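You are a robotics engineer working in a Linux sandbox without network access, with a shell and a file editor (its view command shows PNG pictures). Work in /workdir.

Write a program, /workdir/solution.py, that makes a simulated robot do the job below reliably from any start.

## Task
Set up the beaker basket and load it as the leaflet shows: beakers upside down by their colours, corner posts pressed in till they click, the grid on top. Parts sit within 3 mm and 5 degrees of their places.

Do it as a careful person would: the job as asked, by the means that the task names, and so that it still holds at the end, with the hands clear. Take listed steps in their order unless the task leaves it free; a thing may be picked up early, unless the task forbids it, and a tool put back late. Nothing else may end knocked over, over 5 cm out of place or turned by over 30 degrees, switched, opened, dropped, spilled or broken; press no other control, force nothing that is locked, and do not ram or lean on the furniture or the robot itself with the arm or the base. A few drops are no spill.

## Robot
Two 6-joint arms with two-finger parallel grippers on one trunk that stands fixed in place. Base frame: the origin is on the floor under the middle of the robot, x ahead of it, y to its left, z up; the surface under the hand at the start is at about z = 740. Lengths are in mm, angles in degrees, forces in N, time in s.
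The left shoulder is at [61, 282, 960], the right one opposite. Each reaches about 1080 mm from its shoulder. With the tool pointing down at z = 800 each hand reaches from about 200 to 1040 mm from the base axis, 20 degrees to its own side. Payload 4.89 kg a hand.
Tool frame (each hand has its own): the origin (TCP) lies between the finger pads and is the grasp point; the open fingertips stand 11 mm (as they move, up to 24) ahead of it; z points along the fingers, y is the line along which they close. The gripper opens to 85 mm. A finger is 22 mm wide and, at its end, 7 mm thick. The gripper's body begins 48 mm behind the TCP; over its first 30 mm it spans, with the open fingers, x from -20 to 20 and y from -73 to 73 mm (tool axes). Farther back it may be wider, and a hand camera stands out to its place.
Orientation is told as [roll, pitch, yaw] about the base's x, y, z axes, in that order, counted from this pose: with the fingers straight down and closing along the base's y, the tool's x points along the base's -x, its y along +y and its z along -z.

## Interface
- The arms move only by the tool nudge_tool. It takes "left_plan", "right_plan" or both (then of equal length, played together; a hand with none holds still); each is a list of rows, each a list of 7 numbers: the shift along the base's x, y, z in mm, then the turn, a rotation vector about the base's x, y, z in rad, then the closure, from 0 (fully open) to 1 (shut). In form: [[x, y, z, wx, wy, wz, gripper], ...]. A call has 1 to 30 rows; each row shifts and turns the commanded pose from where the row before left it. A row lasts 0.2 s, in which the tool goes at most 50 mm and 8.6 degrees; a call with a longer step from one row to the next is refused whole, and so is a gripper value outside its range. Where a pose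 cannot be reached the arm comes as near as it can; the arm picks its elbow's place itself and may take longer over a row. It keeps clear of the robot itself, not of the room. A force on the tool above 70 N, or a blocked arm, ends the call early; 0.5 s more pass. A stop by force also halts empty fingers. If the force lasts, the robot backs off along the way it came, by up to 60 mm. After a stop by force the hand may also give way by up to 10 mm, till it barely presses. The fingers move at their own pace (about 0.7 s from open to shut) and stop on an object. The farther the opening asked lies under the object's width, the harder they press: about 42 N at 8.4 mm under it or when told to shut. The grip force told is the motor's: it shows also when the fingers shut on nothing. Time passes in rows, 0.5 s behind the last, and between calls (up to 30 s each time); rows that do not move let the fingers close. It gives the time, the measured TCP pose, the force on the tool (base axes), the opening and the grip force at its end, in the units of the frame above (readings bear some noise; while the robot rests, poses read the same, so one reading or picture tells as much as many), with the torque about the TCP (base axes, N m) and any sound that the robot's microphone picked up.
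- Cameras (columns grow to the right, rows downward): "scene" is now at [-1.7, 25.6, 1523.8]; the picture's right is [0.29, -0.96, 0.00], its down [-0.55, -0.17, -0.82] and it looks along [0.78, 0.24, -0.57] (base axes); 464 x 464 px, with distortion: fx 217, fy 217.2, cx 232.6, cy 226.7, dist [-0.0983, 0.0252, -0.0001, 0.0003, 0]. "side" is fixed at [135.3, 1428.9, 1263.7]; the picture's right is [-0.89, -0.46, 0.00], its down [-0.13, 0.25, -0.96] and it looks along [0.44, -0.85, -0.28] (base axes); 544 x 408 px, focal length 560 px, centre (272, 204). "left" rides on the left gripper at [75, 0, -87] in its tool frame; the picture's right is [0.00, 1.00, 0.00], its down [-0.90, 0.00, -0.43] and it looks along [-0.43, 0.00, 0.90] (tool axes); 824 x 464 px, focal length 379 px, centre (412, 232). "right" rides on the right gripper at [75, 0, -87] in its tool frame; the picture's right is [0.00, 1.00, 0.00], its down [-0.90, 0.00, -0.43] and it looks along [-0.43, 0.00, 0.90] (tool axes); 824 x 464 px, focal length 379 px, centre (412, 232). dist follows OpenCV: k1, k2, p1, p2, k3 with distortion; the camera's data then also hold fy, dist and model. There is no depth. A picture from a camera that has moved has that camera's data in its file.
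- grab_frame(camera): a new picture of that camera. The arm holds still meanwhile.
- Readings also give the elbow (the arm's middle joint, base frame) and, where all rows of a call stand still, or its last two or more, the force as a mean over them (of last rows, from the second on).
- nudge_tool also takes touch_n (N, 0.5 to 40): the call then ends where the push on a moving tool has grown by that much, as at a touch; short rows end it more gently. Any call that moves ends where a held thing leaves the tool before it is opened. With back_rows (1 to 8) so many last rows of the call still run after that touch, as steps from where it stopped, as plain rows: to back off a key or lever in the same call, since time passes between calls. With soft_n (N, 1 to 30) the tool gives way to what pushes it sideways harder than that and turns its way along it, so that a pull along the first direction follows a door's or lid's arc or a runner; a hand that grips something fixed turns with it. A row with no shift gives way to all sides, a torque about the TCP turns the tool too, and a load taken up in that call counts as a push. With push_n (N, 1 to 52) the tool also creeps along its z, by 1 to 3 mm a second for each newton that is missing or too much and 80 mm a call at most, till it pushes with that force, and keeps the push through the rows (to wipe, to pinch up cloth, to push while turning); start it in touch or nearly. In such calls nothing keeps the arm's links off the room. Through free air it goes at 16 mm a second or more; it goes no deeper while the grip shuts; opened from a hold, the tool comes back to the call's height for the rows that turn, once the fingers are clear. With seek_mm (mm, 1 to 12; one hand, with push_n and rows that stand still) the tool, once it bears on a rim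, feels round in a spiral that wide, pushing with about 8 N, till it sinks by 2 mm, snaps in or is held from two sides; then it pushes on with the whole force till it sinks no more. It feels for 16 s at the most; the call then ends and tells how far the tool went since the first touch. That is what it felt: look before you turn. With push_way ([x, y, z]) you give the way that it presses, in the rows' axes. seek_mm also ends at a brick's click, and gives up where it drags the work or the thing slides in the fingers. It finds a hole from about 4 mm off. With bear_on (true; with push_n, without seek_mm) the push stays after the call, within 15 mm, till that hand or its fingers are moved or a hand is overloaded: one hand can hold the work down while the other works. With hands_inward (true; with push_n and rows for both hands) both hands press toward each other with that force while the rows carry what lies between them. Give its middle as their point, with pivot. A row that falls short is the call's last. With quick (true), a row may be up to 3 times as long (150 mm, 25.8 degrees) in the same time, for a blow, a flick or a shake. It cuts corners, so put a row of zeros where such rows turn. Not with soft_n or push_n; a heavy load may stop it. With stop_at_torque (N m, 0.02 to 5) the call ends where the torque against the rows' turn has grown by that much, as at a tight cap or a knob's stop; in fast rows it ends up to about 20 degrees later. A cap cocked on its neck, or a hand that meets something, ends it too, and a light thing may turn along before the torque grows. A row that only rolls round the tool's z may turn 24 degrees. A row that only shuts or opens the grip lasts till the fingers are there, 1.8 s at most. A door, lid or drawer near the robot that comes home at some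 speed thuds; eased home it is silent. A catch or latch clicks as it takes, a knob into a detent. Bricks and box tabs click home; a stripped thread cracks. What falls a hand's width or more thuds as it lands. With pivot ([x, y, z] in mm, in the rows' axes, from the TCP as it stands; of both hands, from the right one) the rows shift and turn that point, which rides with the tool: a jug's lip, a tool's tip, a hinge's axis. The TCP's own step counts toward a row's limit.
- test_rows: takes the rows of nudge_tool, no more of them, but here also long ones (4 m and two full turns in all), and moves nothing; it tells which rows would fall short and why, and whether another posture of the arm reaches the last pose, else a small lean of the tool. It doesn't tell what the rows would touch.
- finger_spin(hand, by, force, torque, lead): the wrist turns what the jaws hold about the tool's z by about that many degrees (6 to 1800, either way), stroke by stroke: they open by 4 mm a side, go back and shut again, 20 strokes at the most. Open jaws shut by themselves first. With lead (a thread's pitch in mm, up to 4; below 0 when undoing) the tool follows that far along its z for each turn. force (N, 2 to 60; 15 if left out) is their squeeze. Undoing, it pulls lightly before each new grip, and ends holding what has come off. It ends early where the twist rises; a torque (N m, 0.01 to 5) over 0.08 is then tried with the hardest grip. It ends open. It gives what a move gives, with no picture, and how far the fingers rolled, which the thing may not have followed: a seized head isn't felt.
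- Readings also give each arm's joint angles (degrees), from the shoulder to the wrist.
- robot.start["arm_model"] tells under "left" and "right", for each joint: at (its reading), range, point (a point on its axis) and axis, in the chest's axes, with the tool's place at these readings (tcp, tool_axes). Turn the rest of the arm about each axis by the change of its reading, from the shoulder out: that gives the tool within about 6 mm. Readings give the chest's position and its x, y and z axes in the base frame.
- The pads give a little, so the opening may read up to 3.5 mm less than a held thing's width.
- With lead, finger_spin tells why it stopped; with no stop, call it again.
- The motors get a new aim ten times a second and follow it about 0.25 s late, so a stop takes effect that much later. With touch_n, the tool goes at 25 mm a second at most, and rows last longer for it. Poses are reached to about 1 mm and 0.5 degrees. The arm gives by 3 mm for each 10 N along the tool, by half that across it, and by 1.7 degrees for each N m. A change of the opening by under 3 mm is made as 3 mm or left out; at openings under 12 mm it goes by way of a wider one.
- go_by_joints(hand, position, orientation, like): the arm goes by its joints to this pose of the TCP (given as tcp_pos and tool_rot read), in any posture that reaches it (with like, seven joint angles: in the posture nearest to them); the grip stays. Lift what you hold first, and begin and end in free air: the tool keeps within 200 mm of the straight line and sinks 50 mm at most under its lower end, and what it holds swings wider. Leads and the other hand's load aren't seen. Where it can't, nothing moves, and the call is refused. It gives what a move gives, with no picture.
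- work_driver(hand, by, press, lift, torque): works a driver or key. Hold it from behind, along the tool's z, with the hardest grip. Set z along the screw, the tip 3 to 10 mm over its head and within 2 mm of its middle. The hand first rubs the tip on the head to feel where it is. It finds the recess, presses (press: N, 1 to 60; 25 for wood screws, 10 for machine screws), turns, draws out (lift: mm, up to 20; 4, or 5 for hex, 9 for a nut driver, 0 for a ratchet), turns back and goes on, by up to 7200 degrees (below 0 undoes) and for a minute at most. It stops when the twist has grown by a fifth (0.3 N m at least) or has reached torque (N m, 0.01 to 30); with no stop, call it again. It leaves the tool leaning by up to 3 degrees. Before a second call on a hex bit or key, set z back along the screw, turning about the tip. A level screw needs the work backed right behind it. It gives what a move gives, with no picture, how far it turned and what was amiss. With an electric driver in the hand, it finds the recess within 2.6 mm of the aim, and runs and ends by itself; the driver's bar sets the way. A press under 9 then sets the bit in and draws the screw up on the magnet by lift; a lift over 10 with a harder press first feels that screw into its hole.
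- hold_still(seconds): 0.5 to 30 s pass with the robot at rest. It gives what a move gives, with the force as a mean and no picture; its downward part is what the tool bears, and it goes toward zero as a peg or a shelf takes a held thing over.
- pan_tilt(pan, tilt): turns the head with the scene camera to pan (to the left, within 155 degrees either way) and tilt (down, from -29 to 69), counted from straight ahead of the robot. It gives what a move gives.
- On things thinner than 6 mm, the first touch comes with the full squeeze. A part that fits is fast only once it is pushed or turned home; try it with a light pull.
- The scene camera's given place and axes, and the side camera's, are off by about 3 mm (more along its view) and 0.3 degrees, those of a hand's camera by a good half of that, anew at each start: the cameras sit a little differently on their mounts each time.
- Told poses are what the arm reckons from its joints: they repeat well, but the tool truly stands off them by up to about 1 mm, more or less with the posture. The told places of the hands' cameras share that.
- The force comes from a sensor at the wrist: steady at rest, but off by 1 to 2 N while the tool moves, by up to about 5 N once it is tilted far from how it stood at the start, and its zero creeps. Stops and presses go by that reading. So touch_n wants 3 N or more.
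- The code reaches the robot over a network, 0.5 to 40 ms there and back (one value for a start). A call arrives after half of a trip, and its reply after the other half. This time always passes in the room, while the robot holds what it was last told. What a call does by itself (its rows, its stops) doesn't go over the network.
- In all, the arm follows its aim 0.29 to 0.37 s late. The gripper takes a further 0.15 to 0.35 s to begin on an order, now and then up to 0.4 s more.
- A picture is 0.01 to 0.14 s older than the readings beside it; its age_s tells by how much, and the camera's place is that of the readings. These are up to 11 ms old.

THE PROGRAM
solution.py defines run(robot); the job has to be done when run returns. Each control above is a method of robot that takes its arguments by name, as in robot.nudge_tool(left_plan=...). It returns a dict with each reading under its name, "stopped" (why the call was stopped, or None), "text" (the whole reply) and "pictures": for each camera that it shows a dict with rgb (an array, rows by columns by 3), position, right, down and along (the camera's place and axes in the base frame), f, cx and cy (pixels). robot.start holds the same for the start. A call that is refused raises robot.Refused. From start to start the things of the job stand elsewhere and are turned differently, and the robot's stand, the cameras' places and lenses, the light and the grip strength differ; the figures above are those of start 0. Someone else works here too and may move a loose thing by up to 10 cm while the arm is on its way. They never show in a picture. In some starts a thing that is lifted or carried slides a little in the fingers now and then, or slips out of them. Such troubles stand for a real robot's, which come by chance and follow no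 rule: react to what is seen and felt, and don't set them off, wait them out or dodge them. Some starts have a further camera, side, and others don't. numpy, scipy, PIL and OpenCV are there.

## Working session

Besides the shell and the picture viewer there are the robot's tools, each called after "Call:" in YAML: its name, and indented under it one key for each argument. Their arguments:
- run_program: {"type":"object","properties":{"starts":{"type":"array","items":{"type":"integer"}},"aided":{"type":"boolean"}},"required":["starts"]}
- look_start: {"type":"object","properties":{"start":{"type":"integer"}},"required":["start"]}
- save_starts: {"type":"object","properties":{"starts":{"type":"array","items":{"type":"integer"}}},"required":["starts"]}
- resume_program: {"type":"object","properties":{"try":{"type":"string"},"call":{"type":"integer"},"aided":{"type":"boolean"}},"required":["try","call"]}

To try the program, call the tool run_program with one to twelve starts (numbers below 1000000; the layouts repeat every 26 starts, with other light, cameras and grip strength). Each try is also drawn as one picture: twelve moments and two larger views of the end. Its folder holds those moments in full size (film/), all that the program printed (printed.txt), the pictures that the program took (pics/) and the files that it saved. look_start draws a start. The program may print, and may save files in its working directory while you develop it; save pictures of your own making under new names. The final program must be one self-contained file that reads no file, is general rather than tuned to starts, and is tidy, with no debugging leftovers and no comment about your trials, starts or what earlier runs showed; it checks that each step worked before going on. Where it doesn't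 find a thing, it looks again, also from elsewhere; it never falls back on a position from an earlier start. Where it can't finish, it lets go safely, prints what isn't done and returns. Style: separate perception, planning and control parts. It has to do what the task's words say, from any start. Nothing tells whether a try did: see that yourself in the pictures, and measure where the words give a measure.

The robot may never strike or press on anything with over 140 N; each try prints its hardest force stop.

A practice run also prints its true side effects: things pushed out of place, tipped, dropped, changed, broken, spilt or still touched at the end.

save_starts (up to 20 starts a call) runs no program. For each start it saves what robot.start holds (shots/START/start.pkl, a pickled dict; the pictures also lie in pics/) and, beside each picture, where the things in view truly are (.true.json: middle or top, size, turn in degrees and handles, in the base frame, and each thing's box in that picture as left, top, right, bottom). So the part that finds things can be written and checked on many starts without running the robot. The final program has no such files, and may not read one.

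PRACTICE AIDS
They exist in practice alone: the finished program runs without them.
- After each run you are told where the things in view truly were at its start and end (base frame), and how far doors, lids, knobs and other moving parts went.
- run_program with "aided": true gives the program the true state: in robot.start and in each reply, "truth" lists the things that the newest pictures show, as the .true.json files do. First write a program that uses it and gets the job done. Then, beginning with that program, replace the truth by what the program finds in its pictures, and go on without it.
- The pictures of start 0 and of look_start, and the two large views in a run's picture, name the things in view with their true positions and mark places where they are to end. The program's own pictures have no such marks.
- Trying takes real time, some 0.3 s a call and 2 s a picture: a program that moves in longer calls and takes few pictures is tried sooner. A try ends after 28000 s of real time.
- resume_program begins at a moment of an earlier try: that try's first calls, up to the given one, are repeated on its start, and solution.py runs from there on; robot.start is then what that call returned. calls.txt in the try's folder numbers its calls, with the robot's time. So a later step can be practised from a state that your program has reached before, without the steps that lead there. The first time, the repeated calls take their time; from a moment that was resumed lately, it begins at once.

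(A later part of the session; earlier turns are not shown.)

```bash
cd /workdir && cat dev/src/40_planning*
```

```text
# ======================================================================================
# Planning
# ======================================================================================

LEAST_GAP = 2.5
TRAVEL_GAP = 12.0
ARM_GAP = 55.0
HANDOVER_OPENING, WITHDRAWAL = 36, 80.0
CAMERA_IN_TOOL = np.array([75.0, 0.0, -87.0])
SIGHT_IN_TOOL = unit([-0.33, 0.0, 0.94])            # the middle of the view that the fingers leave free
PARKED = {"left": pose_of((470, 520, 1050), TOOL_DOWN), "right": pose_of((470, -480, 1050), TOOL_DOWN)}


@dataclass(eq=False)
class Grasp:
    hold: np.ndarray
    width: float                 # of the part between the fingers
    opening: float               # before gripping and after letting go
    squeeze: float               # how far under the width the fingers are sent
    cost: float
    bearing: float = 0.0         # at a thin edge the fingertips feel for what it lies on, and need less of a gap

    def fits(self, opening):
        """Whether the shut fingers' opening tells of the part between them."""
        return max(self.width - 5, 1.5) < opening < self.width + min(4, 0.2 * self.width + 0.3)


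def make_grasp(tip_middle, lean, width, opening, cost, squeeze=9.0, up=Z, across=Y):
    """A grasp that comes from up and closes along across, with the fingertips' middle at that point of the part."""
    rotation = np.column_stack([np.cross(across, up), across, up]) @ tool_rotation(0, lean)
    tool = pose_of(np.asarray(tip_middle) - rotation[:, 2] * fingertip(width), rotation)
    return Grasp(inverse(tool), width, opening, squeeze, cost)


def tip_reaching(x, z, lowest, lean):
    """Where the fingertips' middle is if the fingers run through (x, z) and reach down to lowest."""
    sine, cosine = np.sin(np.radians(lean)), np.cos(np.radians(lean))
    beyond = (z - lowest - 11 * abs(sine)) / cosine
    return np.array([x + beyond * sine, 0, z - beyond * cosine])


def side_grasp(lean, along, depth, width, cost):
    """A grasp on a lying post: the fingertips' lowest corner passes its axis by depth, at that place along it."""
    sign, across = np.sign(lean), turn(Y, -lean) @ X
    corner = np.array([sign * depth, 0, along])
    return make_grasp(corner - 11 * sign * across * (1 if abs(lean) <= 90 else -1), lean, width, round(width + 12), cost)


@lru_cache(maxsize=None)
def grasps_for(kind):
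    """The grasps with which a part can be put into the basket."""
    steep = (0, 12, -12, 24, -24)
    if kind.form == "divider":
        places = (0,) if kind is LONG_DIVIDER else (-22, 22)
        return [make_grasp(tip_reaching(x, 48, 37, lean), lean, 4, 24, abs(lean) / 6) for x in places for lean in steep]
    if kind.form == "grid":
        return [make_grasp(tip_reaching(0, 19, 9, lean), lean, 12, 34, abs(lean) / 6) for lean in steep + (36, -36)]
    if kind.form == "beaker":
        return [make_grasp(tip_reaching(0, 72, 60, lean), lean, 46, 64, (lean / 22) ** 2, squeeze=7.0)
                for lean in steep + (34, -34, 45, -45, 56, -56, 68, -68)]
    return ([make_grasp(tip_reaching(0, 7, -8, lean), lean, 18, 34, abs(lean) / 12) for lean in steep]
            + [side_grasp(sign * lean, lean / 8, 7.4, 18, 1 + abs(lean - 45) / 30)
               for lean, sign in itertools.product((36, 45, 54, 63), (1, -1))])


@lru_cache(maxsize=None)
def spare_grasps(kind):
    """Further grasps, only good for taking up a part that lies awkwardly, so that it can be gripped anew."""
    signs = (1, -1)
    if kind.form == "grid":
        return []
    if kind.form == "divider":
        return divider_end_grasps(kind) + divider_edge_grasps(kind)
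    if kind.form == "beaker":
        by_mouth = [make_grasp((4 * sign, 0, 24), 130 * sign, 56, 76, 6, squeeze=6.0) for sign in signs]
        return by_mouth + [make_grasp((12 * sign, 0, 45), 90 * sign, 52, 72, 3, squeeze=6.0) for sign in signs]
    ways = [(lean, along, depth, 18, 2 + abs(along - lean / 8) / 8 + (7.4 - depth) / 2) for depth in (7.4, 3.5)
            for lean, along in ((45, 13), (63, 17), (90, -9), (90, 1), (90, 11), (90, 21), (90, 30), (130, -13))]
    ways += [(90, -21, 6, 9.5, 5), (90, 42, 6, 7.5, 5)]
    by_ends = [make_grasp((5.3, aside, 0), 0, 2 * POST_END, 82, 6 + abs(aside) / 3, 5.0, up=-X, across=sign * Z)
               for aside in (0, 6, -6) for sign in signs]
    return by_ends + [side_grasp(sign * lean, *rest) for lean, *rest in ways for sign in signs]


def divider_end_grasps(kind):
    half = kind.solids[0][2][0]
    return [make_grasp(kind.middle + end * (half - 20), 0, 4, 24, 3, up=end) for end in (X, -X)]


def divider_edge_grasps(kind):
    """Grasps on a divider that has fallen over: across its two long edges, or by the faces at one of them."""
    grasps, farthest = [], kind.solids[0][2][0] - 13
    for x in np.linspace(-farthest, farthest, 9):
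        for roll, sign, (beyond, bearing) in itertools.product((0, 12, -12, 25, -25), (1, -1), ((6, 0), (-1.5, 3))):
            up, across = turn(X, roll) @ Y, turn(X, roll) @ Z
            depth, width = np.abs([up, across]) @ (0, 4, DIVIDER_HEIGHT)
            tip_middle = (x, 0, DIVIDER_HEIGHT / 2) - up * (depth / 2 + beyond)
            cost = abs(x) / 30 + abs(roll) / 6 + bearing
            grasp = make_grasp(tip_middle, 0, width, round(width) + 12, cost, up=up, across=sign * across)
            grasps.append(replace(grasp, bearing=bearing))
        grasps += [make_grasp((x, 0, z), lean, 4, 24, abs(x) / 60, up=up)
                   for z, up in ((DIVIDER_HEIGHT - 14, Z), (14, -Z)) for lean in (0, 25, -25, 45, -45)]
    return grasps


FINGERTIP_TOUCHES = [make_grasp(turn(Y, -lean) @ X * 11 * (lean > 0), lean, 0, 0, lean / 8) for lean in (0, 15, 30, 45)]
PRESS_GRASPS = [make_grasp(tip_reaching(0, POST_SHOULDER + 4, POST_SHOULDER + 3.5, lean), lean, 7.5, 24, abs(lean))
                for lean in (0, 8, -8, 16, -16)]


def equivalent_poses(kind, pose):
    """The poses that differ from this one only by the part's symmetry."""
    if not kind.round:
        return [pose, pose @ pose_of(rotation=turn(Z, 180))]
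    base = turn(Z, heading(pose[:3, 2])) @ turn(Y, angle_between(pose[:3, 2], Z))
    return [pose_of(pose[:3, 3], base @ turn(Z, spin)) for spin in range(0, 360, 12)]


def carried(balls, pose):
    return np.c_[apply(pose, balls[:, :3]), balls[:, 3]]


def ball_gap(first, second):
    return float(np.min(np.linalg.norm(first[:, None, :3] - second[:, :3], axis=2) - first[:, None, 3] - second[:, 3]))


def robot_balls(side, tool, joints, opening):
    return np.vstack([carried(hand_balls(round(opening)), tool), arm_balls(side, joints)])


def backed_off(tool, length):
    """The tool moved as steeply upward as it can without the pads leaving their planes."""
    return shifted(tool, unit(Z - tool[:3, 1] * tool[2, 1]) * length)


def withdrawn(tool, length):
    return shifted(tool, -tool[:3, 2] * length)


def sightings(yaw, lean, reach):
    """Viewing options for Planner.vantage near a wished one."""
    return [(abs(more_yaw) / 20 + more_lean / 11 + (factor - 1) * 9, yaw + more_yaw, lean + more_lean, reach * factor)
            for more_yaw, more_lean, factor in itertools.product(
                (0, 20, -20, 45, -45, 75, -75), (0, 10, 20, 30, 42), (1.0, 1.25, 1.6))]


def sightings_along(side, target, direction):
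    """Viewing options for Planner.vantage that look from the side, best along a level direction."""
    offset = heading(target - shoulder_of(side)) - heading(direction)
    return [(7 * (1 - abs(np.cos(np.radians(offset + yaw)))) + abs(yaw) / 100 + abs(lean - 32) / 15 + reach / 70,
             yaw, lean, reach)
            for yaw, lean, reach in itertools.product(range(-90, 91, 15), (15, 32, 45), (250, 320, 400, 500))]


def posture_cost(joints):
    return abs(joints[5]) / 110 + max(0, 32 - joints[2]) / 12 + max(0, abs(joints[4] - 90) - 40) / 10


@dataclass(eq=False)
class Stance:
    """A tool pose that holds a part where it stands or is to stand, and how far to lift from there."""
    tool: np.ndarray
    lift: float
    opening: float
    cost: float


@dataclass(eq=False)
class Transfer:
    thing: Thing
    side: str
    grasp: Grasp
    pick: Stance
    place: Stance
    seat: object                 # None if the part is only brought elsewhere, to be taken anew
    cost: float
    onward: object = None        # the other hand's transfer, if that takes the part over in the air


@dataclass(eq=False)
class Drag:
    """A fingertip on top of a part that cannot be gripped where it lies, and how far to draw it."""
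    thing: Thing
    side: str
    touch: Stance
    shift: np.ndarray


@dataclass(eq=False)
class Seat:
    """Where a part belongs, in the basket's frame."""
    kind: Kind
    pose: np.ndarray
    part: Thing = None
    clicked: bool = False

    @property
    def done(self):
        return self.part is not None and (self.clicked or self.kind is not POST)


class Planner:
    def __init__(self, world):
        self.world = world

    def gap(self, side, tool, joints, opening, ignore=(), load=None):
        """The least gap between the arm, with the balls of a load in its tool's frame, and the things."""
        balls = [robot_balls(side, tool, joints, opening)]
        if load is not None:
            balls.append(carried(load, tool))
        return self.world.clearance(np.vstack(balls), ignore)

    def travel_height(self, ignore):
        """The height at which a carried part clears the things that stand about."""
        tops = [apply(thing.pose, part_balls(thing.kind)[:, :3])[:, 2].max() for thing in self.world.things
                if thing.kind is not LEAFLET and thing not in ignore]
        return max(tops + [TABLE_Z + BOARD_HEIGHT + BEAKER_HEIGHT]) + TRAVEL_GAP + 4

    def stance(self, side, kind, pose, grasp, ignore, lift, near=None):
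        """The best way for that hand to hold the part at this pose with this grasp, or None."""
        options = []
        for variant in equivalent_poses(kind, pose):
            tool = variant @ inverse(grasp.hold)
            if tool[2, 2] > -0.33:
                continue
            joints = solve_joints(side, tool)
            raised = None if joints is None else solve_joints(side, shifted(tool, Z * lift))
            if raised is not None:
                cost = (posture_cost(joints) + posture_cost(raised)) / 2 + 5 * abs(tool[2, 1])
                options.append((cost + (0 if near is None else turn_between(tool, near) / 10), tool, joints))
        best = None
        for cost, tool, joints in sorted(options, key=lambda option: option[0]):
            if best is not None and cost >= best.cost:
                break
            shut = self.gap(side, tool, joints, grasp.width, ignore) + grasp.bearing
            for opening, penalty in ((grasp.opening, 0.0), (round((grasp.opening + grasp.width) / 2), 2.0)):
                if shut < LEAST_GAP or (best is not None and cost + penalty >= best.cost):
                    break
                down, *above = (carried(hand_balls(opening), backed_off(tool, up)) for up in (0, 20, 45))
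                gap = min(shut, self.world.clearance(down, ignore) + grasp.bearing,
                          self.world.clearance(np.vstack(above), ignore))
                total = cost + penalty + 0.7 * max(0, 9 - gap)
                if gap >= LEAST_GAP and (best is None or total < best.cost):
                    best = Stance(tool, lift, opening, total)
        return best

    def stances(self, kind, pose, ignore, among=None):
        """The best stance for each hand and grasp that has one."""
        lift = max(45.0, self.travel_height(ignore) - apply(pose, part_balls(kind)[:, :3])[:, 2].min())
        keys = itertools.product(SIDES, grasps_for(kind)) if among is None else among
        found = {(side, grasp): self.stance(side, kind, pose, grasp, ignore, lift) for side, grasp in keys}
        return {key: stance for key, stance in found.items() if stance is not None}

    def next_move(self, things, seats):
        """The easiest move of one of the things to one of the seats, else to a place on the way there."""
        things = [thing for thing in things if self.world.is_over_basket(thing.middle)] or things
        picks = {thing: self.stances(thing.kind, thing.pose, [thing]) for thing in things}
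        places = {}
        for seat in seats:
            goal = Thing(seat.kind, self.world.basket.pose @ seat.pose)
            in_the_way = [thing for thing in things if np.linalg.norm(thing.middle - goal.middle) < 25]
            places[seat] = self.stances(seat.kind, goal.pose, things if len(things) == 1 else in_the_way)
        direct = [Transfer(thing, *key, pick, places[seat][key], seat, key[1].cost + pick.cost + places[seat][key].cost)
                  for thing, seat in itertools.product(things, seats) if thing.kind is seat.kind
                  for key, pick in picks[thing].items() if key in places[seat]]
        if direct:
            hardness = {seat: min([key[1].cost + stance.cost for key, stance in places[seat].items()], default=0)
                        for seat in seats}
            return min(direct, key=lambda move: move.cost - 1.2 * hardness[move.seat])
        indirect = (self.indirect_move(thing, picks[thing], places) for thing in things)
        return next(filter(None, itertools.chain(indirect, map(self.drag, things))), None)

    def spare_stances(self, thing, pose):
        return self.stances(thing.kind, pose, [thing], itertools.product(SIDES, spare_grasps(thing.kind)))

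    def indirect_move(self, thing, picks, places):
        """A move that changes the grip on a thing; places holds the stances at each seat."""
        picks = picks | self.spare_stances(thing, thing.pose)
        places = {seat: stances for seat, stances in places.items() if stances and seat.kind is thing.kind}
        if not picks or not places:
            return None
        if thing.kind.form == "divider":
            return self.handover(thing, picks, *next(iter(places.items())))
        return self.relay(thing, picks, {key: stance for stances in places.values() for key, stance in stances.items()})

    def drag(self, thing):
        """A way to draw a lying thing to where there is room to grip it, or None. Round things go lengthwise."""
        kind, axis = thing.kind, thing.pose[:3, 1 if thing.kind.form == "divider" else 2]
        if kind is GRID or abs(angle_between(axis, Z) - 90) > 20 * kind.round + 90 * (not kind.round) or (not kind.round and abs(axis[2]) < 0.6):
            return None
        column = thing.middle + Z * np.arange(40, 0, -0.5)[:, None]
        top = column[np.argmax(thing.distance_to(column) < 0.5)]
        balls = carried(part_balls(kind), thing.pose)
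        allowed = min(self.world.clearance(balls + (0, 0, 1.5, 0), [thing]), 2.0) - 1.0
        shifts = []
        for yaw in (heading(axis) + np.arange(0, 360, 180 if kind.round else 30)):
            for length in range(10, 101, 10):
                shift = turn(Z, yaw) @ X * length
                if (self.world.clearance(balls + (*shift[:2], 1.5, 0), [thing]) < allowed
                        or self.world.inset(thing.middle[None] + shift)[0] < 45):
                    break
                shifts += [shift] * (length % 20 == 0)
        touches = self.stances(POST, pose_of(top), [thing], itertools.product(SIDES, FINGERTIP_TOUCHES))
        best = None
        for shift in sorted(shifts, key=np.linalg.norm):
            takes = self.stances(kind, shifted(thing.pose, shift), [thing]) | self.spare_stances(thing, shifted(thing.pose, shift))
            for (side, grasp), touch in touches.items() if takes else ():
                way = [shifted(touch.tool, shift * share) for share in (0.25, 0.5, 0.75, 1.0)]
                joints = [solve_joints(side, tool) for tool in way]
                if all(angles is not None and self.gap(side, tool, angles, 0, [thing]) >= LEAST_GAP
                       for tool, angles in zip(way, joints)):
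                    cost = grasp.cost + touch.cost + np.linalg.norm(shift) / 30 - 3 * np.log(len(takes))
                    best = (cost, Drag(thing, side, touch, shift)) if best is None or cost < best[0] else best
        return None if best is None else best[1]

    def handover(self, thing, picks, seat, places):
        """A move in which a divider gets to its seat by passing from hand to hand, once or twice."""
        takes = [Transfer(thing, *key, stance, None, None, key[1].cost + stance.cost) for key, stance in picks.items()]
        puts = [Transfer(thing, *key, None, stance, seat, key[1].cost + stance.cost) for key, stance in places.items()]
        between = (self.passing([Transfer(thing, side, grasp, None, None, None, 0.0)], puts)
                   for side in SIDES for grasp in divider_end_grasps(thing.kind))
        return self.passing(takes, puts) or self.passing(takes, filter(None, between))

    def passing(self, takes, puts):
        """The easiest of the first transfers that one of the second can carry on from, joined to that; or None."""
        options = []
        for take, put in itertools.product(takes, puts):
            for hold in equivalent_poses(take.thing.kind, take.grasp.hold) if take.side != put.side else ():
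                relative = hold @ inverse(put.grasp.hold)
                gap = ball_gap(hand_balls(take.grasp.opening), carried(hand_balls(HANDOVER_OPENING), relative))
                if gap > TRAVEL_GAP:
                    options.append((take.cost + put.cost + max(0, 35 - gap) / 5, take, put, relative))
        for _, take, put, relative in sorted(options, key=lambda option: option[0])[:60]:
            tool = self.meeting(take.side, relative, carried(part_balls(take.thing.kind), take.grasp.hold))
            if tool is not None:
                onward = replace(put, pick=Stance(tool @ relative, 0.0, HANDOVER_OPENING, 0.0))
                return replace(take, place=Stance(tool, 0.0, take.grasp.opening, 0.0), onward=onward)
        return None

    def meeting(self, side, relative, load):
        """A pose for a hand with a load at which the other hand can take up that pose relative to it, or None."""
        up, toward = -unit(Z + relative[:3, 2]), unit(Z - relative[:3, 2]) * (1 if side == "right" else -1)
        facing = np.array([np.cross(toward, up), toward, up])
        best = None
        for middle, yaw, lean in itertools.product(lattice((660, 760), (-130, 0, 130, 260), (930, 1010)),
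                                                   (0, 25, -25), (0, 25)):
            rotation = turn(Z, yaw) @ turn(Y, -lean) @ facing
            tool = pose_of(middle - rotation @ relative[:3, 3] / 2, rotation)
            hands = (side, tool), (OTHER[side], tool @ relative)
            joints = [solve_joints(hand, withdrawn(pose, back)) for back in (0, WITHDRAWAL) for hand, pose in hands]
            if any(angles is None for angles in joints):
                continue
            cost = sum(map(posture_cost, joints))
            if best is None or cost < best[0]:
                gaps = (self.gap(*hands[0], joints[0], FULL_OPENING, load=load), self.gap(*hands[1], joints[1], FULL_OPENING),
                        ball_gap(arm_balls(side, joints[0]), arm_balls(OTHER[side], joints[1])) - ARM_GAP)
                best = (cost, tool) if min(gaps) > 2 * TRAVEL_GAP else best
        return None if best is None else best[1]

    def free_places(self, thing, margin):
        """Points on the table or a board with room for the thing, the handiest first."""
        (near, far), (right, left) = self.world.table
        points = lattice(np.arange(near, min(far, 950), 22), np.arange(right, left, 22), (TABLE_Z,))
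        room = (30 if thing.kind.form == "beaker" and thing.pose[2, 2] > 0.5 else thing.kind.radius) + margin
        free = self.world.inset(points) > room + 20
        for other in self.world.things:
            solids = other.kind.solids
            if other.kind.form == "board":
                inset = np.min(solids[0][2][:2] - np.abs(apply(inverse(other.pose), points)[:, :2]), axis=1)
                free &= np.abs(inset) > room - margin / 2
                points[inset > 0, 2] += BOARD_HEIGHT
                solids = solids[1:]
            if other is not thing:
                local = apply(inverse(other.pose), points * (1, 1, 0) + Z * (TABLE_Z + 16))
                free &= np.min([solid_distance(solid, local) for solid in solids], axis=0) > room
        points = points[free]
        stretch = np.max([np.linalg.norm(points - shoulder_of(side), axis=1) for side in SIDES], axis=0)
        return points[np.argsort(np.maximum(stretch, 870) + 0.15 * np.linalg.norm(points - thing.middle, axis=1))]

    def relay(self, thing, picks, finals):
        """A move to a free place from which one of the final stances' grasps can take the thing."""
        kind = thing.kind
        rests = [(turn(Z, yaw) @ rest, height) for rest, height, yaws in kind.rests[:1 + (kind.form == "beaker")]
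                 for yaw in (yaws if len(yaws) == 1 else range(0, 360, 30))]
        moves, tried = [], []
        for place in itertools.chain(*(self.free_places(thing, margin) for margin in (24, 8))):
            if any(np.linalg.norm(place - other) < 35 for other in tried):
                continue
            tried.append(place)
            for rotation, height in rests:
                pose = pose_of(place + Z * height, rotation)
                pose = shifted(pose, (place - apply(pose, kind.middle)) * (1, 1, 0))
                onward = self.stances(kind, pose, [thing], finals)
                if onward:
                    later = min(key[1].cost + stance.cost + finals[key].cost for key, stance in onward.items())
                    later += 10 * (kind.form == "beaker" and rotation[2, 2] < 0.5)
                    moves += [Transfer(thing, *key, picks[key], stance, None,
                                       key[1].cost + picks[key].cost + stance.cost + later)
                              for key, stance in self.stances(kind, pose, [thing], picks).items()]
            if (moves and len(tried) >= 5) or len(tried) >= 40:
                break
        return min(moves, key=lambda move: move.cost, default=None)

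    def vantage(self, side, target, options, ignore=(), other_arm=None):
        """The best tool pose from which the camera sees the target, or None.

        Each option is (cost, yaw away from the arm's own direction, lean, distance).
        """
        outward = heading(target - shoulder_of(side))
        best = None
        for cost, yaw, lean, reach in sorted(options):
            if best is not None and cost >= best[0]:
                break
            rotation = tool_rotation(outward + yaw, lean)
            tool = pose_of(target - rotation @ (CAMERA_IN_TOOL + SIGHT_IN_TOOL * reach), rotation)
            joints = solve_joints(side, tool)
            if joints is None or self.gap(side, tool, joints, FULL_OPENING) < 2 * TRAVEL_GAP:
                continue
            sight = np.c_[np.linspace(target, apply(tool, CAMERA_IN_TOOL), 30), np.zeros(30)]
            cost += 6 * (self.world.clearance(sight[2:], ignore) < 4)
            if other_arm is not None:
                if ball_gap(robot_balls(side, tool, joints, FULL_OPENING), other_arm) < ARM_GAP:
                    continue
                cost += 6 * (ball_gap(sight[5:], other_arm) < 10)
            if best is None or cost < best[0]:
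                best = (cost, tool)
        return None if best is None else best[1]

    def route(self, side, start, goal, opening, load, other_arm):
        """Closely spaced tool poses from start to goal that keep clear of things and the other arm, or None."""
        def gap_at(tool, joints):
            apart = ball_gap(robot_balls(side, tool, joints, opening), other_arm)
            return min(self.gap(side, tool, joints, opening, load=load), apart - 15)

        def swept(stops):
            angles = [solve_joints(side, stop, 6.0) for stop in stops]
            if any(joints is None for joints in angles):
                return None
            path = []
            for first, second, a, b in zip(stops, stops[1:], angles, angles[1:]):
                count = 1 + int(max(distance(first, second) / 12, np.abs(b - a).max() / 3))
                for joints in np.linspace(a, b, count + 1)[1:]:
                    tool = arm_chain(side, joints)[0]
                    allowed = min(TRAVEL_GAP, *(gap - 1.5 + distance(tool, end) / 8 for end, gap in ends))
                    if gap_at(tool, joints) < allowed:
                        return None
                    path.append(tool)
            return path

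        def drawn_in(tool, up, back):
            return shifted(tool, Z * up + unit((shoulder_of(side) - tool[:3, 3]) * (1, 1, 0)) * back)

        if solve_joints(side, start, 6.0) is None or solve_joints(side, goal, 6.0) is None:
            return None
        ends = [(end, gap_at(end, solve_joints(side, end, 6.0))) for end in (start, goal)]
        detours = [[]] + [[drawn_in(end, up, back) for end in (start, goal)] for up, back in
                          ((25, 0), (30, 30), (60, 0), (70, 60), (110, 0), (130, 120), (60, 200), (200, 250))]
        return next((path for via in detours if (path := swept([start, *via, goal])) is not None), None)
```

```bash
cd /workdir && cat dev/src/33_world* dev/src/35_find* dev/src/50_control*
```

```text
# ---- What is known of the table ----

BASKET_SHADE = box((-112, 112), (-74, 74), (0, RIM - 22))     # too dark to make out a beaker in
CLUTTER_BOUNDS = {LEAFLET: [box((-222, 222), (-14, 305), (-60, 8))],
                  BASKET: [box((-117, 117), (-79, 79), (0, RIM))] + BASKET.solids[5:]}


class World:
    """Everything that has been seen on the table."""

    def __init__(self):
        self.things = []
        self.doubted = []            # finds that a closer look did not bear out
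        self.table = WORK_AREA

    def of_kind(self, kind):
        return [thing for thing in self.things if thing.kind is kind]

    def loose(self, kinds):
        return [thing for thing in self.things if thing.kind in kinds and not thing.placed]

    @property
    def basket(self):
        return self.of_kind(BASKET)[0]

    @property
    def boards(self):
        return [thing for thing in self.things if thing.kind.form == "board"]

    def doubt(self, thing):
        self.things.remove(thing)
        self.doubted.append(thing)

    def credit(self, thing):
        """A find's quality, less something for each like find at its place that came to nothing."""
        doubts = sum(other.kind is thing.kind and np.linalg.norm(other.middle - thing.middle) < 15
                     for other in self.doubted)
        return thing.quality - 0.15 * min(doubts, 2)

    def move_basket(self, pose):
        """Gives the basket a new pose; what has been put into it goes along."""
        change = pose @ inverse(self.basket.pose)
        for thing in self.things:
            if thing.placed or thing.kind is BASKET:
                thing.pose = change @ thing.pose

    def inset(self, points):
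        """How far points lie inside the table's edges."""
        (near, far), (right, left) = self.table
        return np.min([points[:, 0] - near, far - points[:, 0], points[:, 1] - right, left - points[:, 1]], axis=0)

    def is_open_table(self, points):
        free = self.inset(points) > -5
        for leaflet in self.of_kind(LEAFLET):
            free &= leaflet.distance_to(points * (1, 1, 0) + Z * (TABLE_Z + 10)) > 0
        return free

    def is_over_basket(self, point):
        return bool(np.all(np.abs(apply(inverse(self.basket.pose), point)[:2]) < np.abs(SOCKETS[0]) + 10)
                    and point[2] > TABLE_Z + 15)

    def ground(self, points):
        """The height of the table or board under each point."""
        heights = np.full(len(points), TABLE_Z)
        for board in self.boards:
            inside = np.all(np.abs(apply(inverse(board.pose), points)[:, :2]) < board.kind.solids[0][2][:2] - 1, 1)
            heights[inside] = TABLE_Z + BOARD_HEIGHT
        return heights

    def settled(self, kind, pose, degrees, depth):
        """The pose made to rest on the table or a board if that takes no more than such a turn and shift."""
        rotation, middle = pose[:3, :3], apply(pose, kind.middle)
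        up, level = rotation[2], False
        for ideal in [sign * rest[2] for rest, _, _ in kind.rests for sign in (1, -1)]:
            if kind.round:
                ideal = unit(up * (1, 1, 0)) * np.hypot(*ideal[:2]) + Z * ideal[2]
            if angle_between(up, ideal) < degrees:
                rotation, level = pose[:3, :3] @ swing(ideal, up), True
        resting = pose_of(middle - rotation @ kind.middle, rotation)
        points = apply(resting, part_balls(kind)[:, :3])
        hover = np.min(points[:, 2] - self.ground(points))
        return (shifted(resting, -Z * hover), level) if abs(hover) < depth else (pose, False)

    def uncluttered(self, view, clutter):
        """The view without the floor and these kinds of things, which have white and black in them."""
        pixels = view.sparse_pixels(view.clear)
        top = box(*((low + 5, high - 5) for low, high in self.table), (TABLE_Z - 1, TABLE_Z))
        covered = np.isinf(view.entry([top], np.eye(4), pixels))
        for thing in self.things:
            if thing.kind in clutter:
                covered |= np.isfinite(view.entry(CLUTTER_BOUNDS[thing.kind], thing.pose, pixels))
        return view.without(pixels[covered])

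    def unhidden(self, view, kind, pose, ignore=()):
        """The view without the pixels where other things hide a part at this pose."""
        pixels = view.sparse_pixels(view.silhouette(kind.pieces, pose))
        depths = view.entry(kind.solids, pose, pixels)
        pixels, depths = pixels[np.isfinite(depths)], depths[np.isfinite(depths)]
        sight = np.linspace(view.pose[:3, 3], apply(pose, kind.middle), 30)
        hidden = np.zeros(len(pixels), bool)
        for thing in self.things:
            near = np.linalg.norm(sight - thing.middle, axis=1).min() < thing.kind.radius + kind.radius
            if near and thing not in ignore and thing.kind is not LEAFLET:
                solids = thing.kind.solids[thing.kind.form in ("basket", "board", "grid"):]
                if thing.kind is BASKET and kind.form == "beaker":
                    solids = solids + [BASKET_SHADE]
                hidden |= view.entry(solids, thing.pose, pixels) < depths - 1
        return view.without(pixels[hidden])

    def clearance(self, balls, ignore=()):
        """The least gap between balls and things. Gaps to level tops count fourfold, their heights being exact."""
        centres, radii = balls[:, :3], balls[:, 3]
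        least = 4 * np.min(centres[:, 2] - radii - TABLE_Z)
        for thing in self.things:
            near = np.linalg.norm(centres - thing.middle, axis=1) - radii < thing.kind.radius + 40
            if thing in ignore or not near.any():
                continue
            local = apply(inverse(thing.pose), centres[near])
            gaps = [np.min(solid_distance(solid, local) - radii[near]) for solid in thing.kind.solids]
            if thing.kind.form == "board":
                gaps[0] *= 4
            least = min(least, min(gaps) - (8 if thing.kind is LEAFLET else 0))
        return float(least)


# ---- Finding things ----

LOOSE = np.array([8, 8, 6, 8, 8, 8.0])
LEVEL = np.array([8, 8, 0.3, 0.1, 0.1, 5.0])
IN_HAND = np.array([5, 0.3, 5, 0.2, 6, 0.2])        # in the tool's axes: a part slides along the pads
WIDE_TO_FINE = (9.0, 6.0, 4.0, 3.0, 2.0, 1.5)
USUAL_FIT = {"basket": 0.7, "board": 0.5, "divider": 0.7, "beaker": 0.9, "post": 0.72, "grid": 0.7}
PLAUSIBLE, SURE, BEYOND_DOUBT = 0.5, 0.72, 0.85     # qualities, as shares of the usual fit


def rated(kind, pose, views):
    support = edge_share(kind, pose, views, sharp=kind.edges is not None)
    return Thing(kind, pose, support * colour_share(kind, pose, views) / USUAL_FIT[kind.form])


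def end_for_end(pose):
    """A post's pose with its two ends swapped."""
    return pose @ pose_of((0, 0, POST_FOOT + POST_SHOULDER), turn(X, 180))


def slots_down(kind, pose, views):
    """A divider's pose, turned over if the views show its row of slots on the side of its top edge."""
    def roughness(z):
        line = lattice(np.arange(-62, 62, 1.5), (0,), (z,))
        total = 0.0
        for view in views:
            pixels = view.project(apply(pose, line))[0][None]
            rgb, seen = sample(view.rgb, pixels)[0].astype(float), sample(view.open_to(kind.colour), pixels)[0]
            total += np.abs(rgb[3:] - rgb[:-3]).sum(1) @ (seen[3:] * seen[:-3])
        return total

    if roughness(15) >= roughness(DIVIDER_HEIGHT - 15):
        return pose
    return pose @ pose_of(Z * DIVIDER_HEIGHT, turn(X, 180))


def examine(world, kind, pose, views, ignore=()):
    """Fits a thing of that kind near the pose and rates how well the views bear it out."""
    views = [world.unhidden(view, kind, pose, ignore) for view in views if view.sees(apply(pose, kind.filled))]
    if kind.form in ("basket", "board"):
        pose = fit(kind, pose, views, LEVEL, WIDE_TO_FINE)
        if kind.edges is not None:
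            pose = fit(kind, pose, views, LEVEL, (2.2, 1.6, 1.2), sharp=True)
        return rated(kind, levelled(pose), views)
    resting, level = world.settled(kind, pose, 3.0, 6.0)
    if level:
        pose = fit(kind, resting, views, LEVEL, WIDE_TO_FINE[:-1])
    best = rated(kind, fit(kind, pose, views, LOOSE, WIDE_TO_FINE[level:]), views)
    if level and mismatch(kind, pose, best.pose)[0] > 3:
        flat = rated(kind, pose, views)
        best = flat if flat.quality > best.quality - 0.12 else best
    if kind is POST:
        turned = rated(kind, fit(kind, end_for_end(best.pose), views, LOOSE / 4, WIDE_TO_FINE[3:]), views)
        best = max(best, turned, key=quality_of)
    if kind.form == "divider" and angle_between(best.pose[:3, 2], Z) > 20:
        best.pose = slots_down(kind, best.pose, views)
    return replace(best, pose=world.settled(kind, best.pose, 2.0, 3.0)[0])


def quality_of(thing):
    return thing.quality


def overlap(first, second):
    """Whether two things would have to lie in the same place."""
    leeway = 8.0 if first.kind is second.kind and not first.kind.round else 1.0
    return bool(np.mean(first.distance_to(apply(second.pose, second.kind.filled)) < leeway) > 0.3)


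def detect(world, kind, views, area, count, fallen=False):
    """Up to count new things of a kind within an area, the surest first.

    Unless they may have fallen, they are taken to rest on the table or a board.
    """
    def is_vacant(points):
        taken = [other.distance_to(points) < 4 for other in world.of_kind(kind)]
        return world.is_open_table(points) & ~np.any(taken, axis=0)

    def without(*clutter):
        return [world.uncluttered(view, clutter) for view in views] if kind.colour in ("white", "black") else views

    support, plain = TABLE_Z if kind.form in ("basket", "board") else TABLE_Z + 5, without(LEAFLET, BASKET)
    found = examine_new(world, kind, scan(kind, plain, area, support, 2 * count + 8, world.is_open_table), plain)
    if fallen:
        found += examine_new(world, kind, scan_any_way_up(kind, without(LEAFLET), area, 8, is_vacant), without(LEAFLET))
    things = []
    for thing in sorted(found, key=world.credit, reverse=True):
        if world.credit(thing) >= PLAUSIBLE and is_new(world, thing) and not any(overlap(other, thing) for other in things):
            things.append(thing)
    return things[:count]


def is_new(world, thing):
    return not any(overlap(other, thing) for other in world.things
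                   if other.kind.form != "board" or thing.kind.form == "board")


def examine_new(world, kind, guesses, views):
    return [examine(world, kind, pose, views) for _, pose in guesses if is_new(world, Thing(kind, pose))]


def identify_boards(world):
    """Tells the boards apart by what stands on them; their clips lie under the dividers or toward the robot."""
    marks = world.loose((LONG_DIVIDER, GRID))
    boards = sorted(world.boards, key=lambda board: sum(distance(board.pose, mark.pose) for mark in marks))
    for board in boards:
        dividers = [thing for thing in world.loose((LONG_DIVIDER, SHORT_DIVIDER))
                    if board.distance_to(thing.middle[None])[0] < 35]
        offsets = [apply(inverse(board.pose), thing.middle)[1] for thing in dividers]
        if max(offsets, key=abs) > 0 if offsets else board.pose[0, 1] < 0:
            board.pose = board.pose @ pose_of(rotation=turn(Z, 180))
        bears_marks = board is boards[0] and any(distance(board.pose, mark.pose) < 220 for mark in marks)
        board.kind = GRID_BOARD if bears_marks else BEAKER_BOARD


def find_table(views, cell=5.0):
    """The table top's extents about the work area."""
    xs, ys = (np.arange(low - 100, high + 150, cell) for low, high in WORK_AREA)
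    plane = np.stack(np.meshgrid(xs, ys, [TABLE_Z], indexing="ij"), -1)[:, :, 0]
    top = np.max([sample((view.shows("beige") + view.shows("teal")) * view.clear, view.project(plane)[0])
                  for view in views], axis=0)
    top = cv2.morphologyEx((cv2.blur(top, (3, 3)) > 0.5).astype(np.uint8), cv2.MORPH_OPEN, np.ones((5, 5), np.uint8))
    labels = cv2.connectedComponents(top)[1]
    top = labels == 1 + np.argmax(np.bincount(labels.ravel(), minlength=2)[1:])
    rows, columns = np.flatnonzero(top.sum(1) * cell > 200), np.flatnonzero(top.sum(0) * cell > 150)
    if not len(rows) or not len(columns):
        return WORK_AREA
    return (xs[rows[0]], xs[rows[-1]]), (ys[columns[0]], ys[columns[-1]])


def area_around(point, reach):
    return (point[0] - reach, point[0] + reach), (point[1] - reach, point[1] + reach)


def is_within(area, point):
    return all(low <= value <= high for (low, high), value in zip(area, point))


def levelled(pose, z=TABLE_Z):
    return pose_of((*pose[:2, 3], z), turn(Z, heading(pose[:3, 0])))


def calibrate(camera, views, basket_pose, basket_known):
    """Finds the camera's mounting error from views of the basket; returns the basket's pose, or None."""
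    matches = []
    for view in views:
        pose = fit(BASKET, basket_pose, [view], np.array([8, 8, 4, 0.5, 0.5, 3]), (8.0, 5.0, 3.0, 2.0))
        pose = fit(BASKET, pose, [view], np.array([3, 3, 3, 0.5, 0.5, 1]), (2.2, 1.6, 1.2), sharp=True)
        if edge_share(BASKET, pose, [view], sharp=True) > 0.5:
            matches.append(match_edges(BASKET, pose, view, 2.0, sharp=True))
    if len(matches) < (1 if basket_known else 3):
        return None
    basket_slack = np.array([0.02, 0.02, 0.02, 1e-4, 1e-4, 1e-4] if basket_known else [10, 10, 0.15, 3e-4, 3e-4, 0.1])
    camera_slack = np.array([1.0, 1.0, 1.0, 0.001, 0.001, 0.001])

    def unpack(state):
        return displaced(np.eye(4), state[:6] * camera_slack), displaced(basket_pose, state[6:] * basket_slack)

    def errors(state):
        correction, pose = unpack(state)
        return np.concatenate([m.errors(pose, m.view.told @ correction) for m in matches] + [state])

    solution = least_squares(errors, np.zeros(12), loss="soft_l1", f_scale=0.5)
    if np.median(np.abs(solution.fun)) > 0.55:
        return None
    camera.correction, pose = unpack(solution.x)
    return pose


def registered(view, basket_pose):
    """The view with its camera adjusted so that it shows the basket exactly at that pose."""
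    view = copy.copy(view)
    view.camera = copy.copy(view.camera)
    calibrate(view.camera, [view], basket_pose, basket_known=True)
    return view


def examine_level(world, thing, views, slack=LEVEL):
    """Like examine, for a known thing that has kept its height and tilt."""
    views = [world.unhidden(view, thing.kind, thing.pose, [thing]) for view in views]
    return rated(thing.kind, fit(thing.kind, thing.pose, views, slack, WIDE_TO_FINE[1:]), views)


def in_sight(world, thing, view):
    """The share of a thing that a view shows."""
    return world.unhidden(view, thing.kind, thing.pose, [thing]).sees(apply(thing.pose, thing.kind.filled))


def is_still_there(world, thing, view):
    """Whether a view from just above a thing bears out its pose."""
    if in_sight(world, thing, view) < 0.15:
        return True
    seen = examine_level(world, thing, [view], LEVEL / 3)
    return seen.quality >= PLAUSIBLE and mismatch(thing.kind, thing.pose, seen.pose)[0] < 3.5


def misplaced(world, part, views):
    """What is seen of a part that should sit in the basket at its pose; None if it sits right."""
    seen = max(examine_level(world, part, views), examine(world, part.kind, part.pose, views, [part]),
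               key=lambda thing: thing.quality - 0.22 * (angle_between(thing.pose[:3, 2], Z) > 0.5
                                                         or abs(thing.middle[2] - part.middle[2]) > 1.5))
    apart, turned = mismatch(part.kind, part.pose, seen.pose)
    leeway = 2.3 if part.kind.form == "beaker" else 3.0
    return seen if apart > leeway or turned > 3.5 or seen.quality < 0.7 * PLAUSIBLE else None


def measure_hold(kind, tool, hold, view):
    """A carried part's pose in the tool's frame: as it was, unless the view shows that it has slid."""
    before = tool @ hold
    after = fit(kind, before, [view], IN_HAND, (14.0,) + WIDE_TO_FINE, axes=tool[:3, :3])
    old, new = (apply(pose, kind.filled) for pose in (before, after))
    if np.abs(new - old).max() < 1.2 or np.abs(view.project(new)[0] - view.project(old)[0]).max() < 2.0:
        return hold
    borne_out = rated(kind, after, [view]).quality > max(0.3, rated(kind, before, [view]).quality - 0.03)
    return inverse(tool) @ after if borne_out else hold


def examine_held(kind, tool, hold, views):
    """Like examine, for a part that is held by its edges, where it can tip as well as slide."""
    slack = np.array([2, 1, 4, 8, 6, 0.5])
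    return rated(kind, fit(kind, tool @ hold, views, slack, WIDE_TO_FINE, axes=tool[:3, :3]), views)


def find_leaflet(views):
    found = scan(LEAFLET, views, ((900.0, 1300.0), WORK_AREA[1]), TABLE_Z, 1)
    return Thing(LEAFLET, found[0][1], found[0][0]) if found and found[0][0] > 0.4 else None


def read_leaflet(leaflet, view):
    """The colour that the leaflet's view from above gives to each cell, or None if it is unclear."""
    spot = np.vstack([circle(radius, 0, 8) for radius in (2, 4.5)])
    spots = np.array([PLAN_VIEW_MIDDLE + np.array([*cell, 0]) * PLAN_VIEW_SCALE + spot for cell in CELLS])
    tint = (view.shows("red") - view.shows("blue")) * view.clear
    readings = [sample(tint, view.project(apply(leaflet.pose, spots + shift))[0]).mean(1)
                for shift in lattice(range(-10, 11, 2), range(-10, 11, 2), (0,))]
    clearest = max(readings, key=lambda reading: np.abs(reading).min())
    if np.abs(clearest).min() < 0.12:
        return None
    return ["red" if value > 0 else "blue" for value in clearest]


# ======================================================================================
# Control
# ======================================================================================

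MAX_ROWS = 30
ARM_GIVE = 0.4                                      # mm for each newton along the tool


class Trouble(Exception):
    """A step did not go as planned."""


class Hand:
    """Moves one arm and keeps track of the pose that it has been told to take."""

    def __init__(self, robot, side, readings):
        self.robot, self.side, self.readings = robot, side, readings
        self.camera = Camera()
        self.aim = self.tool
        self.opening = FULL_OPENING
        self.sounds = []

    def reading(self, name):
        return self.readings[f"{self.side}_{name}"]

    @property
    def tool(self):
        rotation = Rotation.from_euler("xyz", self.reading("tool_rot"), degrees=True).as_matrix()
        return pose_of(self.reading("tcp_pos"), rotation @ TOOL_DOWN)

    @property
    def width(self):
        return float(self.reading("grip_width"))

    def balls(self):
        return robot_balls(self.side, self.tool, np.delete(self.reading("joint angles"), 2), self.width)

    def send(self, poses, **options):
        """Sends one row for each pose; returns why the arm stopped early, or None."""
        closure = float(np.clip(1 - self.opening / FULL_OPENING, 0, 1))
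        for first in range(0, len(poses), MAX_ROWS):
            batch = [self.aim] + poses[first:first + MAX_ROWS]
            rows = [[*map(float, step_between(a, b)), closure] for a, b in zip(batch, batch[1:])]
            try:
                reply = self.robot.nudge_tool(**{self.side + "_plan": rows}, **options)
            except self.robot.Refused as refusal:
                raise Trouble(f"a move was refused: {refusal}") from refusal
            self.readings.update(reply)
            self.sounds.append(str(reply.get("heard")))
            if reply["stopped"]:
                self.aim = self.tool if "measured" in reply["stopped"] else self.nearest_on(batch)
                if "left the tool" in reply["stopped"]:
                    raise Trouble("the part slipped out of the fingers")
                return reply["stopped"]
            self.aim = batch[-1]
        return None

    def nearest_on(self, poses):
        """Where on a path the tool was stopped."""
        tool = self.tool
        fine = [displaced(a, step_between(a, b) * share) for a, b in zip(poses, poses[1:])
                for share in np.linspace(0, 1, 3 + int(distance(a, b) / 0.2 + turn_between(a, b) / 0.1))]
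        nearest = min(fine, key=lambda pose: distance(pose, tool) + 2 * turn_between(pose, tool))
        return nearest if distance(nearest, tool) < 4 and turn_between(nearest, tool) < 2 else tool

    def paced(self, path, pace):
        """Row ends along a path, at most pace mm (and a like turn) apart."""
        path = [self.aim] + list(path)
        lengths = [max(distance(a, b), 5.6 * turn_between(a, b), 1e-6) for a, b in zip(path, path[1:])]
        ends = np.concatenate([[0], np.cumsum(lengths)])
        rows = []
        for station in np.linspace(0, ends[-1], int(np.ceil(ends[-1] / pace)) + 1)[1:]:
            index = min(int(np.searchsorted(ends, station)) - 1, len(lengths) - 1)
            share = (station - ends[index]) / lengths[index]
            rows.append(displaced(path[index], step_between(path[index], path[index + 1]) * share))
        return rows

    def follow(self, path, pace=42.0):
        """Moves through free air and comes to rest."""
        stopped = self.send(self.paced(path, pace) + [path[-1]] * 2)
        if stopped:
            raise Trouble(stopped)
        error = step_between(self.aim, self.tool)
        if np.linalg.norm(error[:3]) > 5 or np.linalg.norm(error[3:]) > 0.04:
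            self.aim = self.tool
            raise Trouble(f"the {self.side} hand fell short of its aim")
        self.aim = displaced(self.aim, 0.3 * error)

    def feel(self, goal, force, pace):
        """Moves in a straight line until the push has grown by force; tells whether it did."""
        return self.send(self.paced([goal], pace), touch_n=force) is not None

    def press(self, force):
        """Bears straight down with that force and eases off again; let_go has to follow."""
        self.send([self.aim] * 4, push_n=force, push_way=[0, 0, -1])
        self.send([shifted(self.aim, Z * ARM_GIVE * force)] * 3)

    def let_go(self, opening):
        self.set_opening(opening)
        self.aim = self.tool

    def heard_click(self):
        return any(word in sound for sound in self.sounds for word in ("snap", "click"))

    def set_opening(self, opening):
        self.opening = max(0.0, opening)
        self.send([self.aim] * 3)

    def look(self, other):
        picture = self.robot.grab_frame(camera=self.side)["pictures"][self.side]
        return View(picture, self.camera, [(hand.tool, hand.width) for hand in (self, other)], other.balls())
```

```bash
cd /workdir && cat dev/tail.py dev/rep.py dev/ed.py
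```

```text
# ---------------- development only ----------------
import pickle, traceback, time
np.set_printoptions(precision=1,suppress=True,linewidth=200)
DROP={}
class Spy:
    def __init__(s,robot):
        s.r=robot; s.start=robot.start; s.Refused=robot.Refused; s.n=0; s.truth=robot.start.get('truth',[]); s.last=robot.start
        s.job=s.load=None; s.count={}; s.rng=np.random.default_rng(int(abs(sum(robot.start['left_tcp_pos']))*100)+DROP.get('seed',0))
    def __getattr__(s,name):
        f=getattr(s.r,name)
        def call(**kw):
            job=s.job; key=job and job.load and job.load.side+'_plan'
            if DROP and key in kw and 'touch_n' not in kw:
                if s.load is not job.load:
                    s.load=job.load; form=job.load.thing.kind.form; s.left=1e9
                    if s.rng.random()<DROP.get(form,0) and s.count.get(form,0)<DROP['max']: s.left=s.rng.uniform(20,DROP['far']); s.count[form]=s.count.get(form,0)+1
                rows=kw[key]; L=np.cumsum([np.linalg.norm(r[:3]) for r in rows])
                if L[-1]>s.left:
                    k=max(0,int(np.searchsorted(L,s.left))-1); s.left=1e9; g=rows[0][6]; op=1-min(85,job.load.grasp.width+8)/85
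                    s.n+=1; r=f(**{key:(rows[:k]+[x[:6]+[op] for x in (rows[k:]+[[0]*7]*4)[:4]])[:30]})
                    s.n+=1; r=f(**{key:[[0]*6+[op]]*3+[[0]*6+[g]]*3}); print('   # DROP',s.n,job.load.thing.kind.name,r[key[:-4]+'tcp_pos'])
                    return dict(r,stopped='the held thing left the tool; the commanded pose is now the measured one')
                s.left-=L[-1]
            s.n+=1; r=f(**kw); s.truth=r.get('truth',s.truth)
            if name!='grab_frame':
                s.last=r
                extra=[l for l in r['text'].split('\n') if not l.startswith(('left_','right_','time_s','chest','head','left joints','right joints')) and 'changed by as much' not in l]
                if extra: print('   #',s.n,extra)
            return r
        return call
def true_err(spy,kind,pose):
    name={'beaker':'juice beaker','basket':'beaker basket'}.get(kind.form,kind.name)
    c=apply(pose,{'basket':(0,0,32),'grid':(0,0,13.5)}.get(kind.form,kind.middle))
    ts=[t for t in spy.truth if t['name']==name]
    if not ts: return str(c)
    t=min(ts,key=lambda t:np.linalg.norm(t['centre']-c))
    a=0 if kind.round else wrap(2*(t['yaw']-heading(pose[:3,0])))/2
    return '(true-est %.1f %.1f %.1f y%.1f t%.1f)'%(*(t['centre']-c),a,t['tilt']-angle_between(pose[:3,2],Z))
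def run(robot):
    spy=Spy(robot); spy.job=job=Job(spy); notes=[]; G=globals()
    def after(owner,name,log):
        f=owner[name] if isinstance(owner,dict) else getattr(owner,name)
        def g(*a,**k):
            r=f(*a,**k); t=log(r,*a)
            if t: print(spy.n,name,t)
            return r
        owner.__setitem__(name,g) if isinstance(owner,dict) else setattr(owner,name,g)
    E=lambda t:'%s q%.2f %s'%(t.kind.name,t.quality,true_err(spy,t.kind,t.pose))
    def state(h,other=None):
        return dict(n=spy.n,side=h.side,tool=h.tool,width=h.width,corr=h.camera.correction,cast=h.camera.cast,truth=spy.truth,table=job.world.table,balls=other and other.balls(),other=other and (other.tool,other.width),
            world=[(t.kind.name,t.pose,t.placed) for t in job.world.things],load=job.load and (job.load.side,job.load.thing.kind.name,job.load.grasp.hold,job.hands[job.load.side].tool))
    after(Hand,'look',lambda r,h,o:notes.append(state(h,o)))
    after(Job,'take_stock',lambda r,j,a:' '.join('%s%.2f'%(t.kind.name[:2],t.quality) for t in j.world.things))
    after(Job,'locate',lambda r,j,s,t:'%s %s %s'%(s,r,E(t)))
    after(Job,'track_basket',lambda r,j,v:'%d %s'%(len(v),E(j.world.basket)))
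    after(Job,'look_around',lambda r,j,p:'%s lacking %s'%(p,[k.name for k in PART_COUNTS if j.lacking(k)])+''.join('\n      odd %s %s yaw %d tilt %d'%(t['name'],t['centre'],t['yaw'],t['tilt'])+' seen %.0f off'%min(np.linalg.norm(x.middle-t['centre']) for x in j.world.things) for t in spy.truth if 'basket' not in t['name'] and (abs(t['tilt'])>8 and t['name']!='corner post' or min(np.linalg.norm(x.middle-t['centre']) for x in j.world.things)>6)))
    last={}
    after(G,'rated',lambda r,*a:last.update(t=r))
    after(G,'examine',lambda r,*a:last.update(e=r))
    after(G,'is_still_there',lambda r,w,t,v:'%s d%.1f %s'%(r,mismatch(t.kind,t.pose,last['t'].pose)[0],E(last['t'])))
    after(G,'measure_hold',lambda r,k,tool,hold,v:'%d %s slid %.1f %.1f q%.2f %s'%(2,k.name,*mismatch(k,r,hold),last['t'].quality,true_err(spy,k,tool@r)))
    after(G,'examine_level',lambda r,*a:last.update(l=r))
    after(G,'misplaced',lambda r,w,p,v:(r or len(v)==2) and '%s d%.1f a%.1f %s free q%.2f'%(bool(r),*mismatch(p.kind,p.pose,(r or last['l']).pose),E(r or last['l']),last['e'].quality))
    def low(r,j,st,e):
        h=j.hands[j.load.side]; return '%s %s %s lean %.0f %s'%(r,h.side,h.tool[:3,3]-st.tool[:3,3],angle_between(h.tool[:3,2],-Z),true_err(spy,j.load.thing.kind,h.tool@j.load.grasp.hold))
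    after(Job,'lower',low)
    after(Hand,'press',lambda r,h,f:'%d %s F%s w%s'%(f,h.tool[:3,3],h.reading('ft_force'),h.width))
    after(Planner,'next_move',lambda r,p,th,se:'NONE' if r is None else 'DRAG %s %s by %s'%(r.thing.kind.name,r.thing.middle,r.shift) if isinstance(r,Drag) else 'RELAY %s to %s'%(r.thing.middle,r.place.tool[:3,3]) if r.seat is None else '')
    after(G,'examine_held',lambda r,k,tool,hold,v:'moved %.1f %.1f %s'%(*mismatch(k,r.pose,tool@hold),E(r)))
    after(Job,'reach_for',lambda r,j,s,t,g,st:g.bearing and 'edge %s w%.1f F%s'%(j.hands[s].tool[:3,3]-st.tool[:3,3],j.hands[s].width,j.hands[s].reading('ft_force')))
    try: job.carry_out()
    except Exception: print(traceback.format_exc())
    pickle.dump(notes+[state(job.hands['left'])],open('notes.pkl','wb'))
    print(' '*3000+'cpu',round(time.process_time()))
import sys,pickle,glob,re,itertools,numpy as np
def judge(T):
    b=[t for t in T if t['name']=='beaker basket']
    if not b: return 'no basket in view'
    b=b[0]; a=np.radians(b['yaw']); R=np.array([[np.cos(a),np.sin(a),0],[-np.sin(a),np.cos(a),0],[0,0,1]])
    S={'long divider':[(0,0,4)],'short divider':[(-38,0,4),(38,0,4)],'juice beaker':[(x,y,18) for x in(-76,0,76) for y in(-38,38)],'corner post':[(x,y,50) for x in(-123,123) for y in(-85,85)],'hold-down grid':[(0,0,80.5)]}
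    o=[]
    for k,ps in S.items():
        L=[R@(np.array(t['centre'])-b['centre']) for t in T if t['name']==k]
        o.append('%s %.1f'%(k.split()[0][:5],max(min([np.linalg.norm(l-p) for l in L]+[999]) for p in ps)))
    return ' '.join(o)
for run in sorted(glob.glob('/workdir/runs/%s*'%sys.argv[1]),key=lambda r:int(r.split('start')[1])):
    L=open(run+'/printed.txt').read().split('\n')
    try: N=pickle.load(open(run+'/notes.pkl','rb')); j=judge(N[-2]['truth'])
    except Exception as e: j=''
    print('==',run[-12:],j,'|',[l for l in L if l.startswith(('Not done','The basket'))])
    if len(sys.argv)>2: continue
    keep=[re.sub(r'\s+',' ',l)[:150] for l in L if re.search(r"Trouble|Traceback|Error|misplaced True|NONE|lower False|there False|locate \w+ False|stopped(?!.*touch)|could not|DROP|DRAG|odd|edge|examine_held",l)]
    keep=[l for l in keep if 'part slipped' not in l]; out=[];seen={}
    for l in keep:
        k=l[:45] if 'odd' in l or 'DROP' in l else re.sub(r'[-\d. ]+',' ',l); seen[k]=seen.get(k,0)+1
        if seen[k]<=1: out.append((k,l))
    for k,l in out: print('   ',l,'x%d'%seen[k] if seen[k]>1 else '')
def sub(f,a,b):
    import glob
    f=glob.glob('/workdir/dev/src/%s*.py'%f)[0] if f[0].isdigit() else f
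    s=open(f).read(); assert s.count(a)==1,(f,a,s.count(a)); open(f,'w').write(s.replace(a,b))
def subdef(f,name,new):
    """replace a whole def/class block"""
    import glob,re
    f=glob.glob('/workdir/dev/src/%s*.py'%f)[0] if f[0].isdigit() else f
    L=open(f).read().split('\n'); idx=[i for i,l in enumerate(L) if re.match(r'\s*(def|class) %s\b'%name,l)]; assert len(idx)==1,(name,idx)
    i=idx[0]; ind=len(L[i])-len(L[i].lstrip()); j=i+1
    while j<len(L) and (not L[j].strip() or len(L[j])-len(L[j].lstrip())>ind): j+=1
    while not L[j-1].strip(): j-=1
    open(f,'w').write('\n'.join(L[:i]+new.strip('\n').split('\n')+L[j:]))
```

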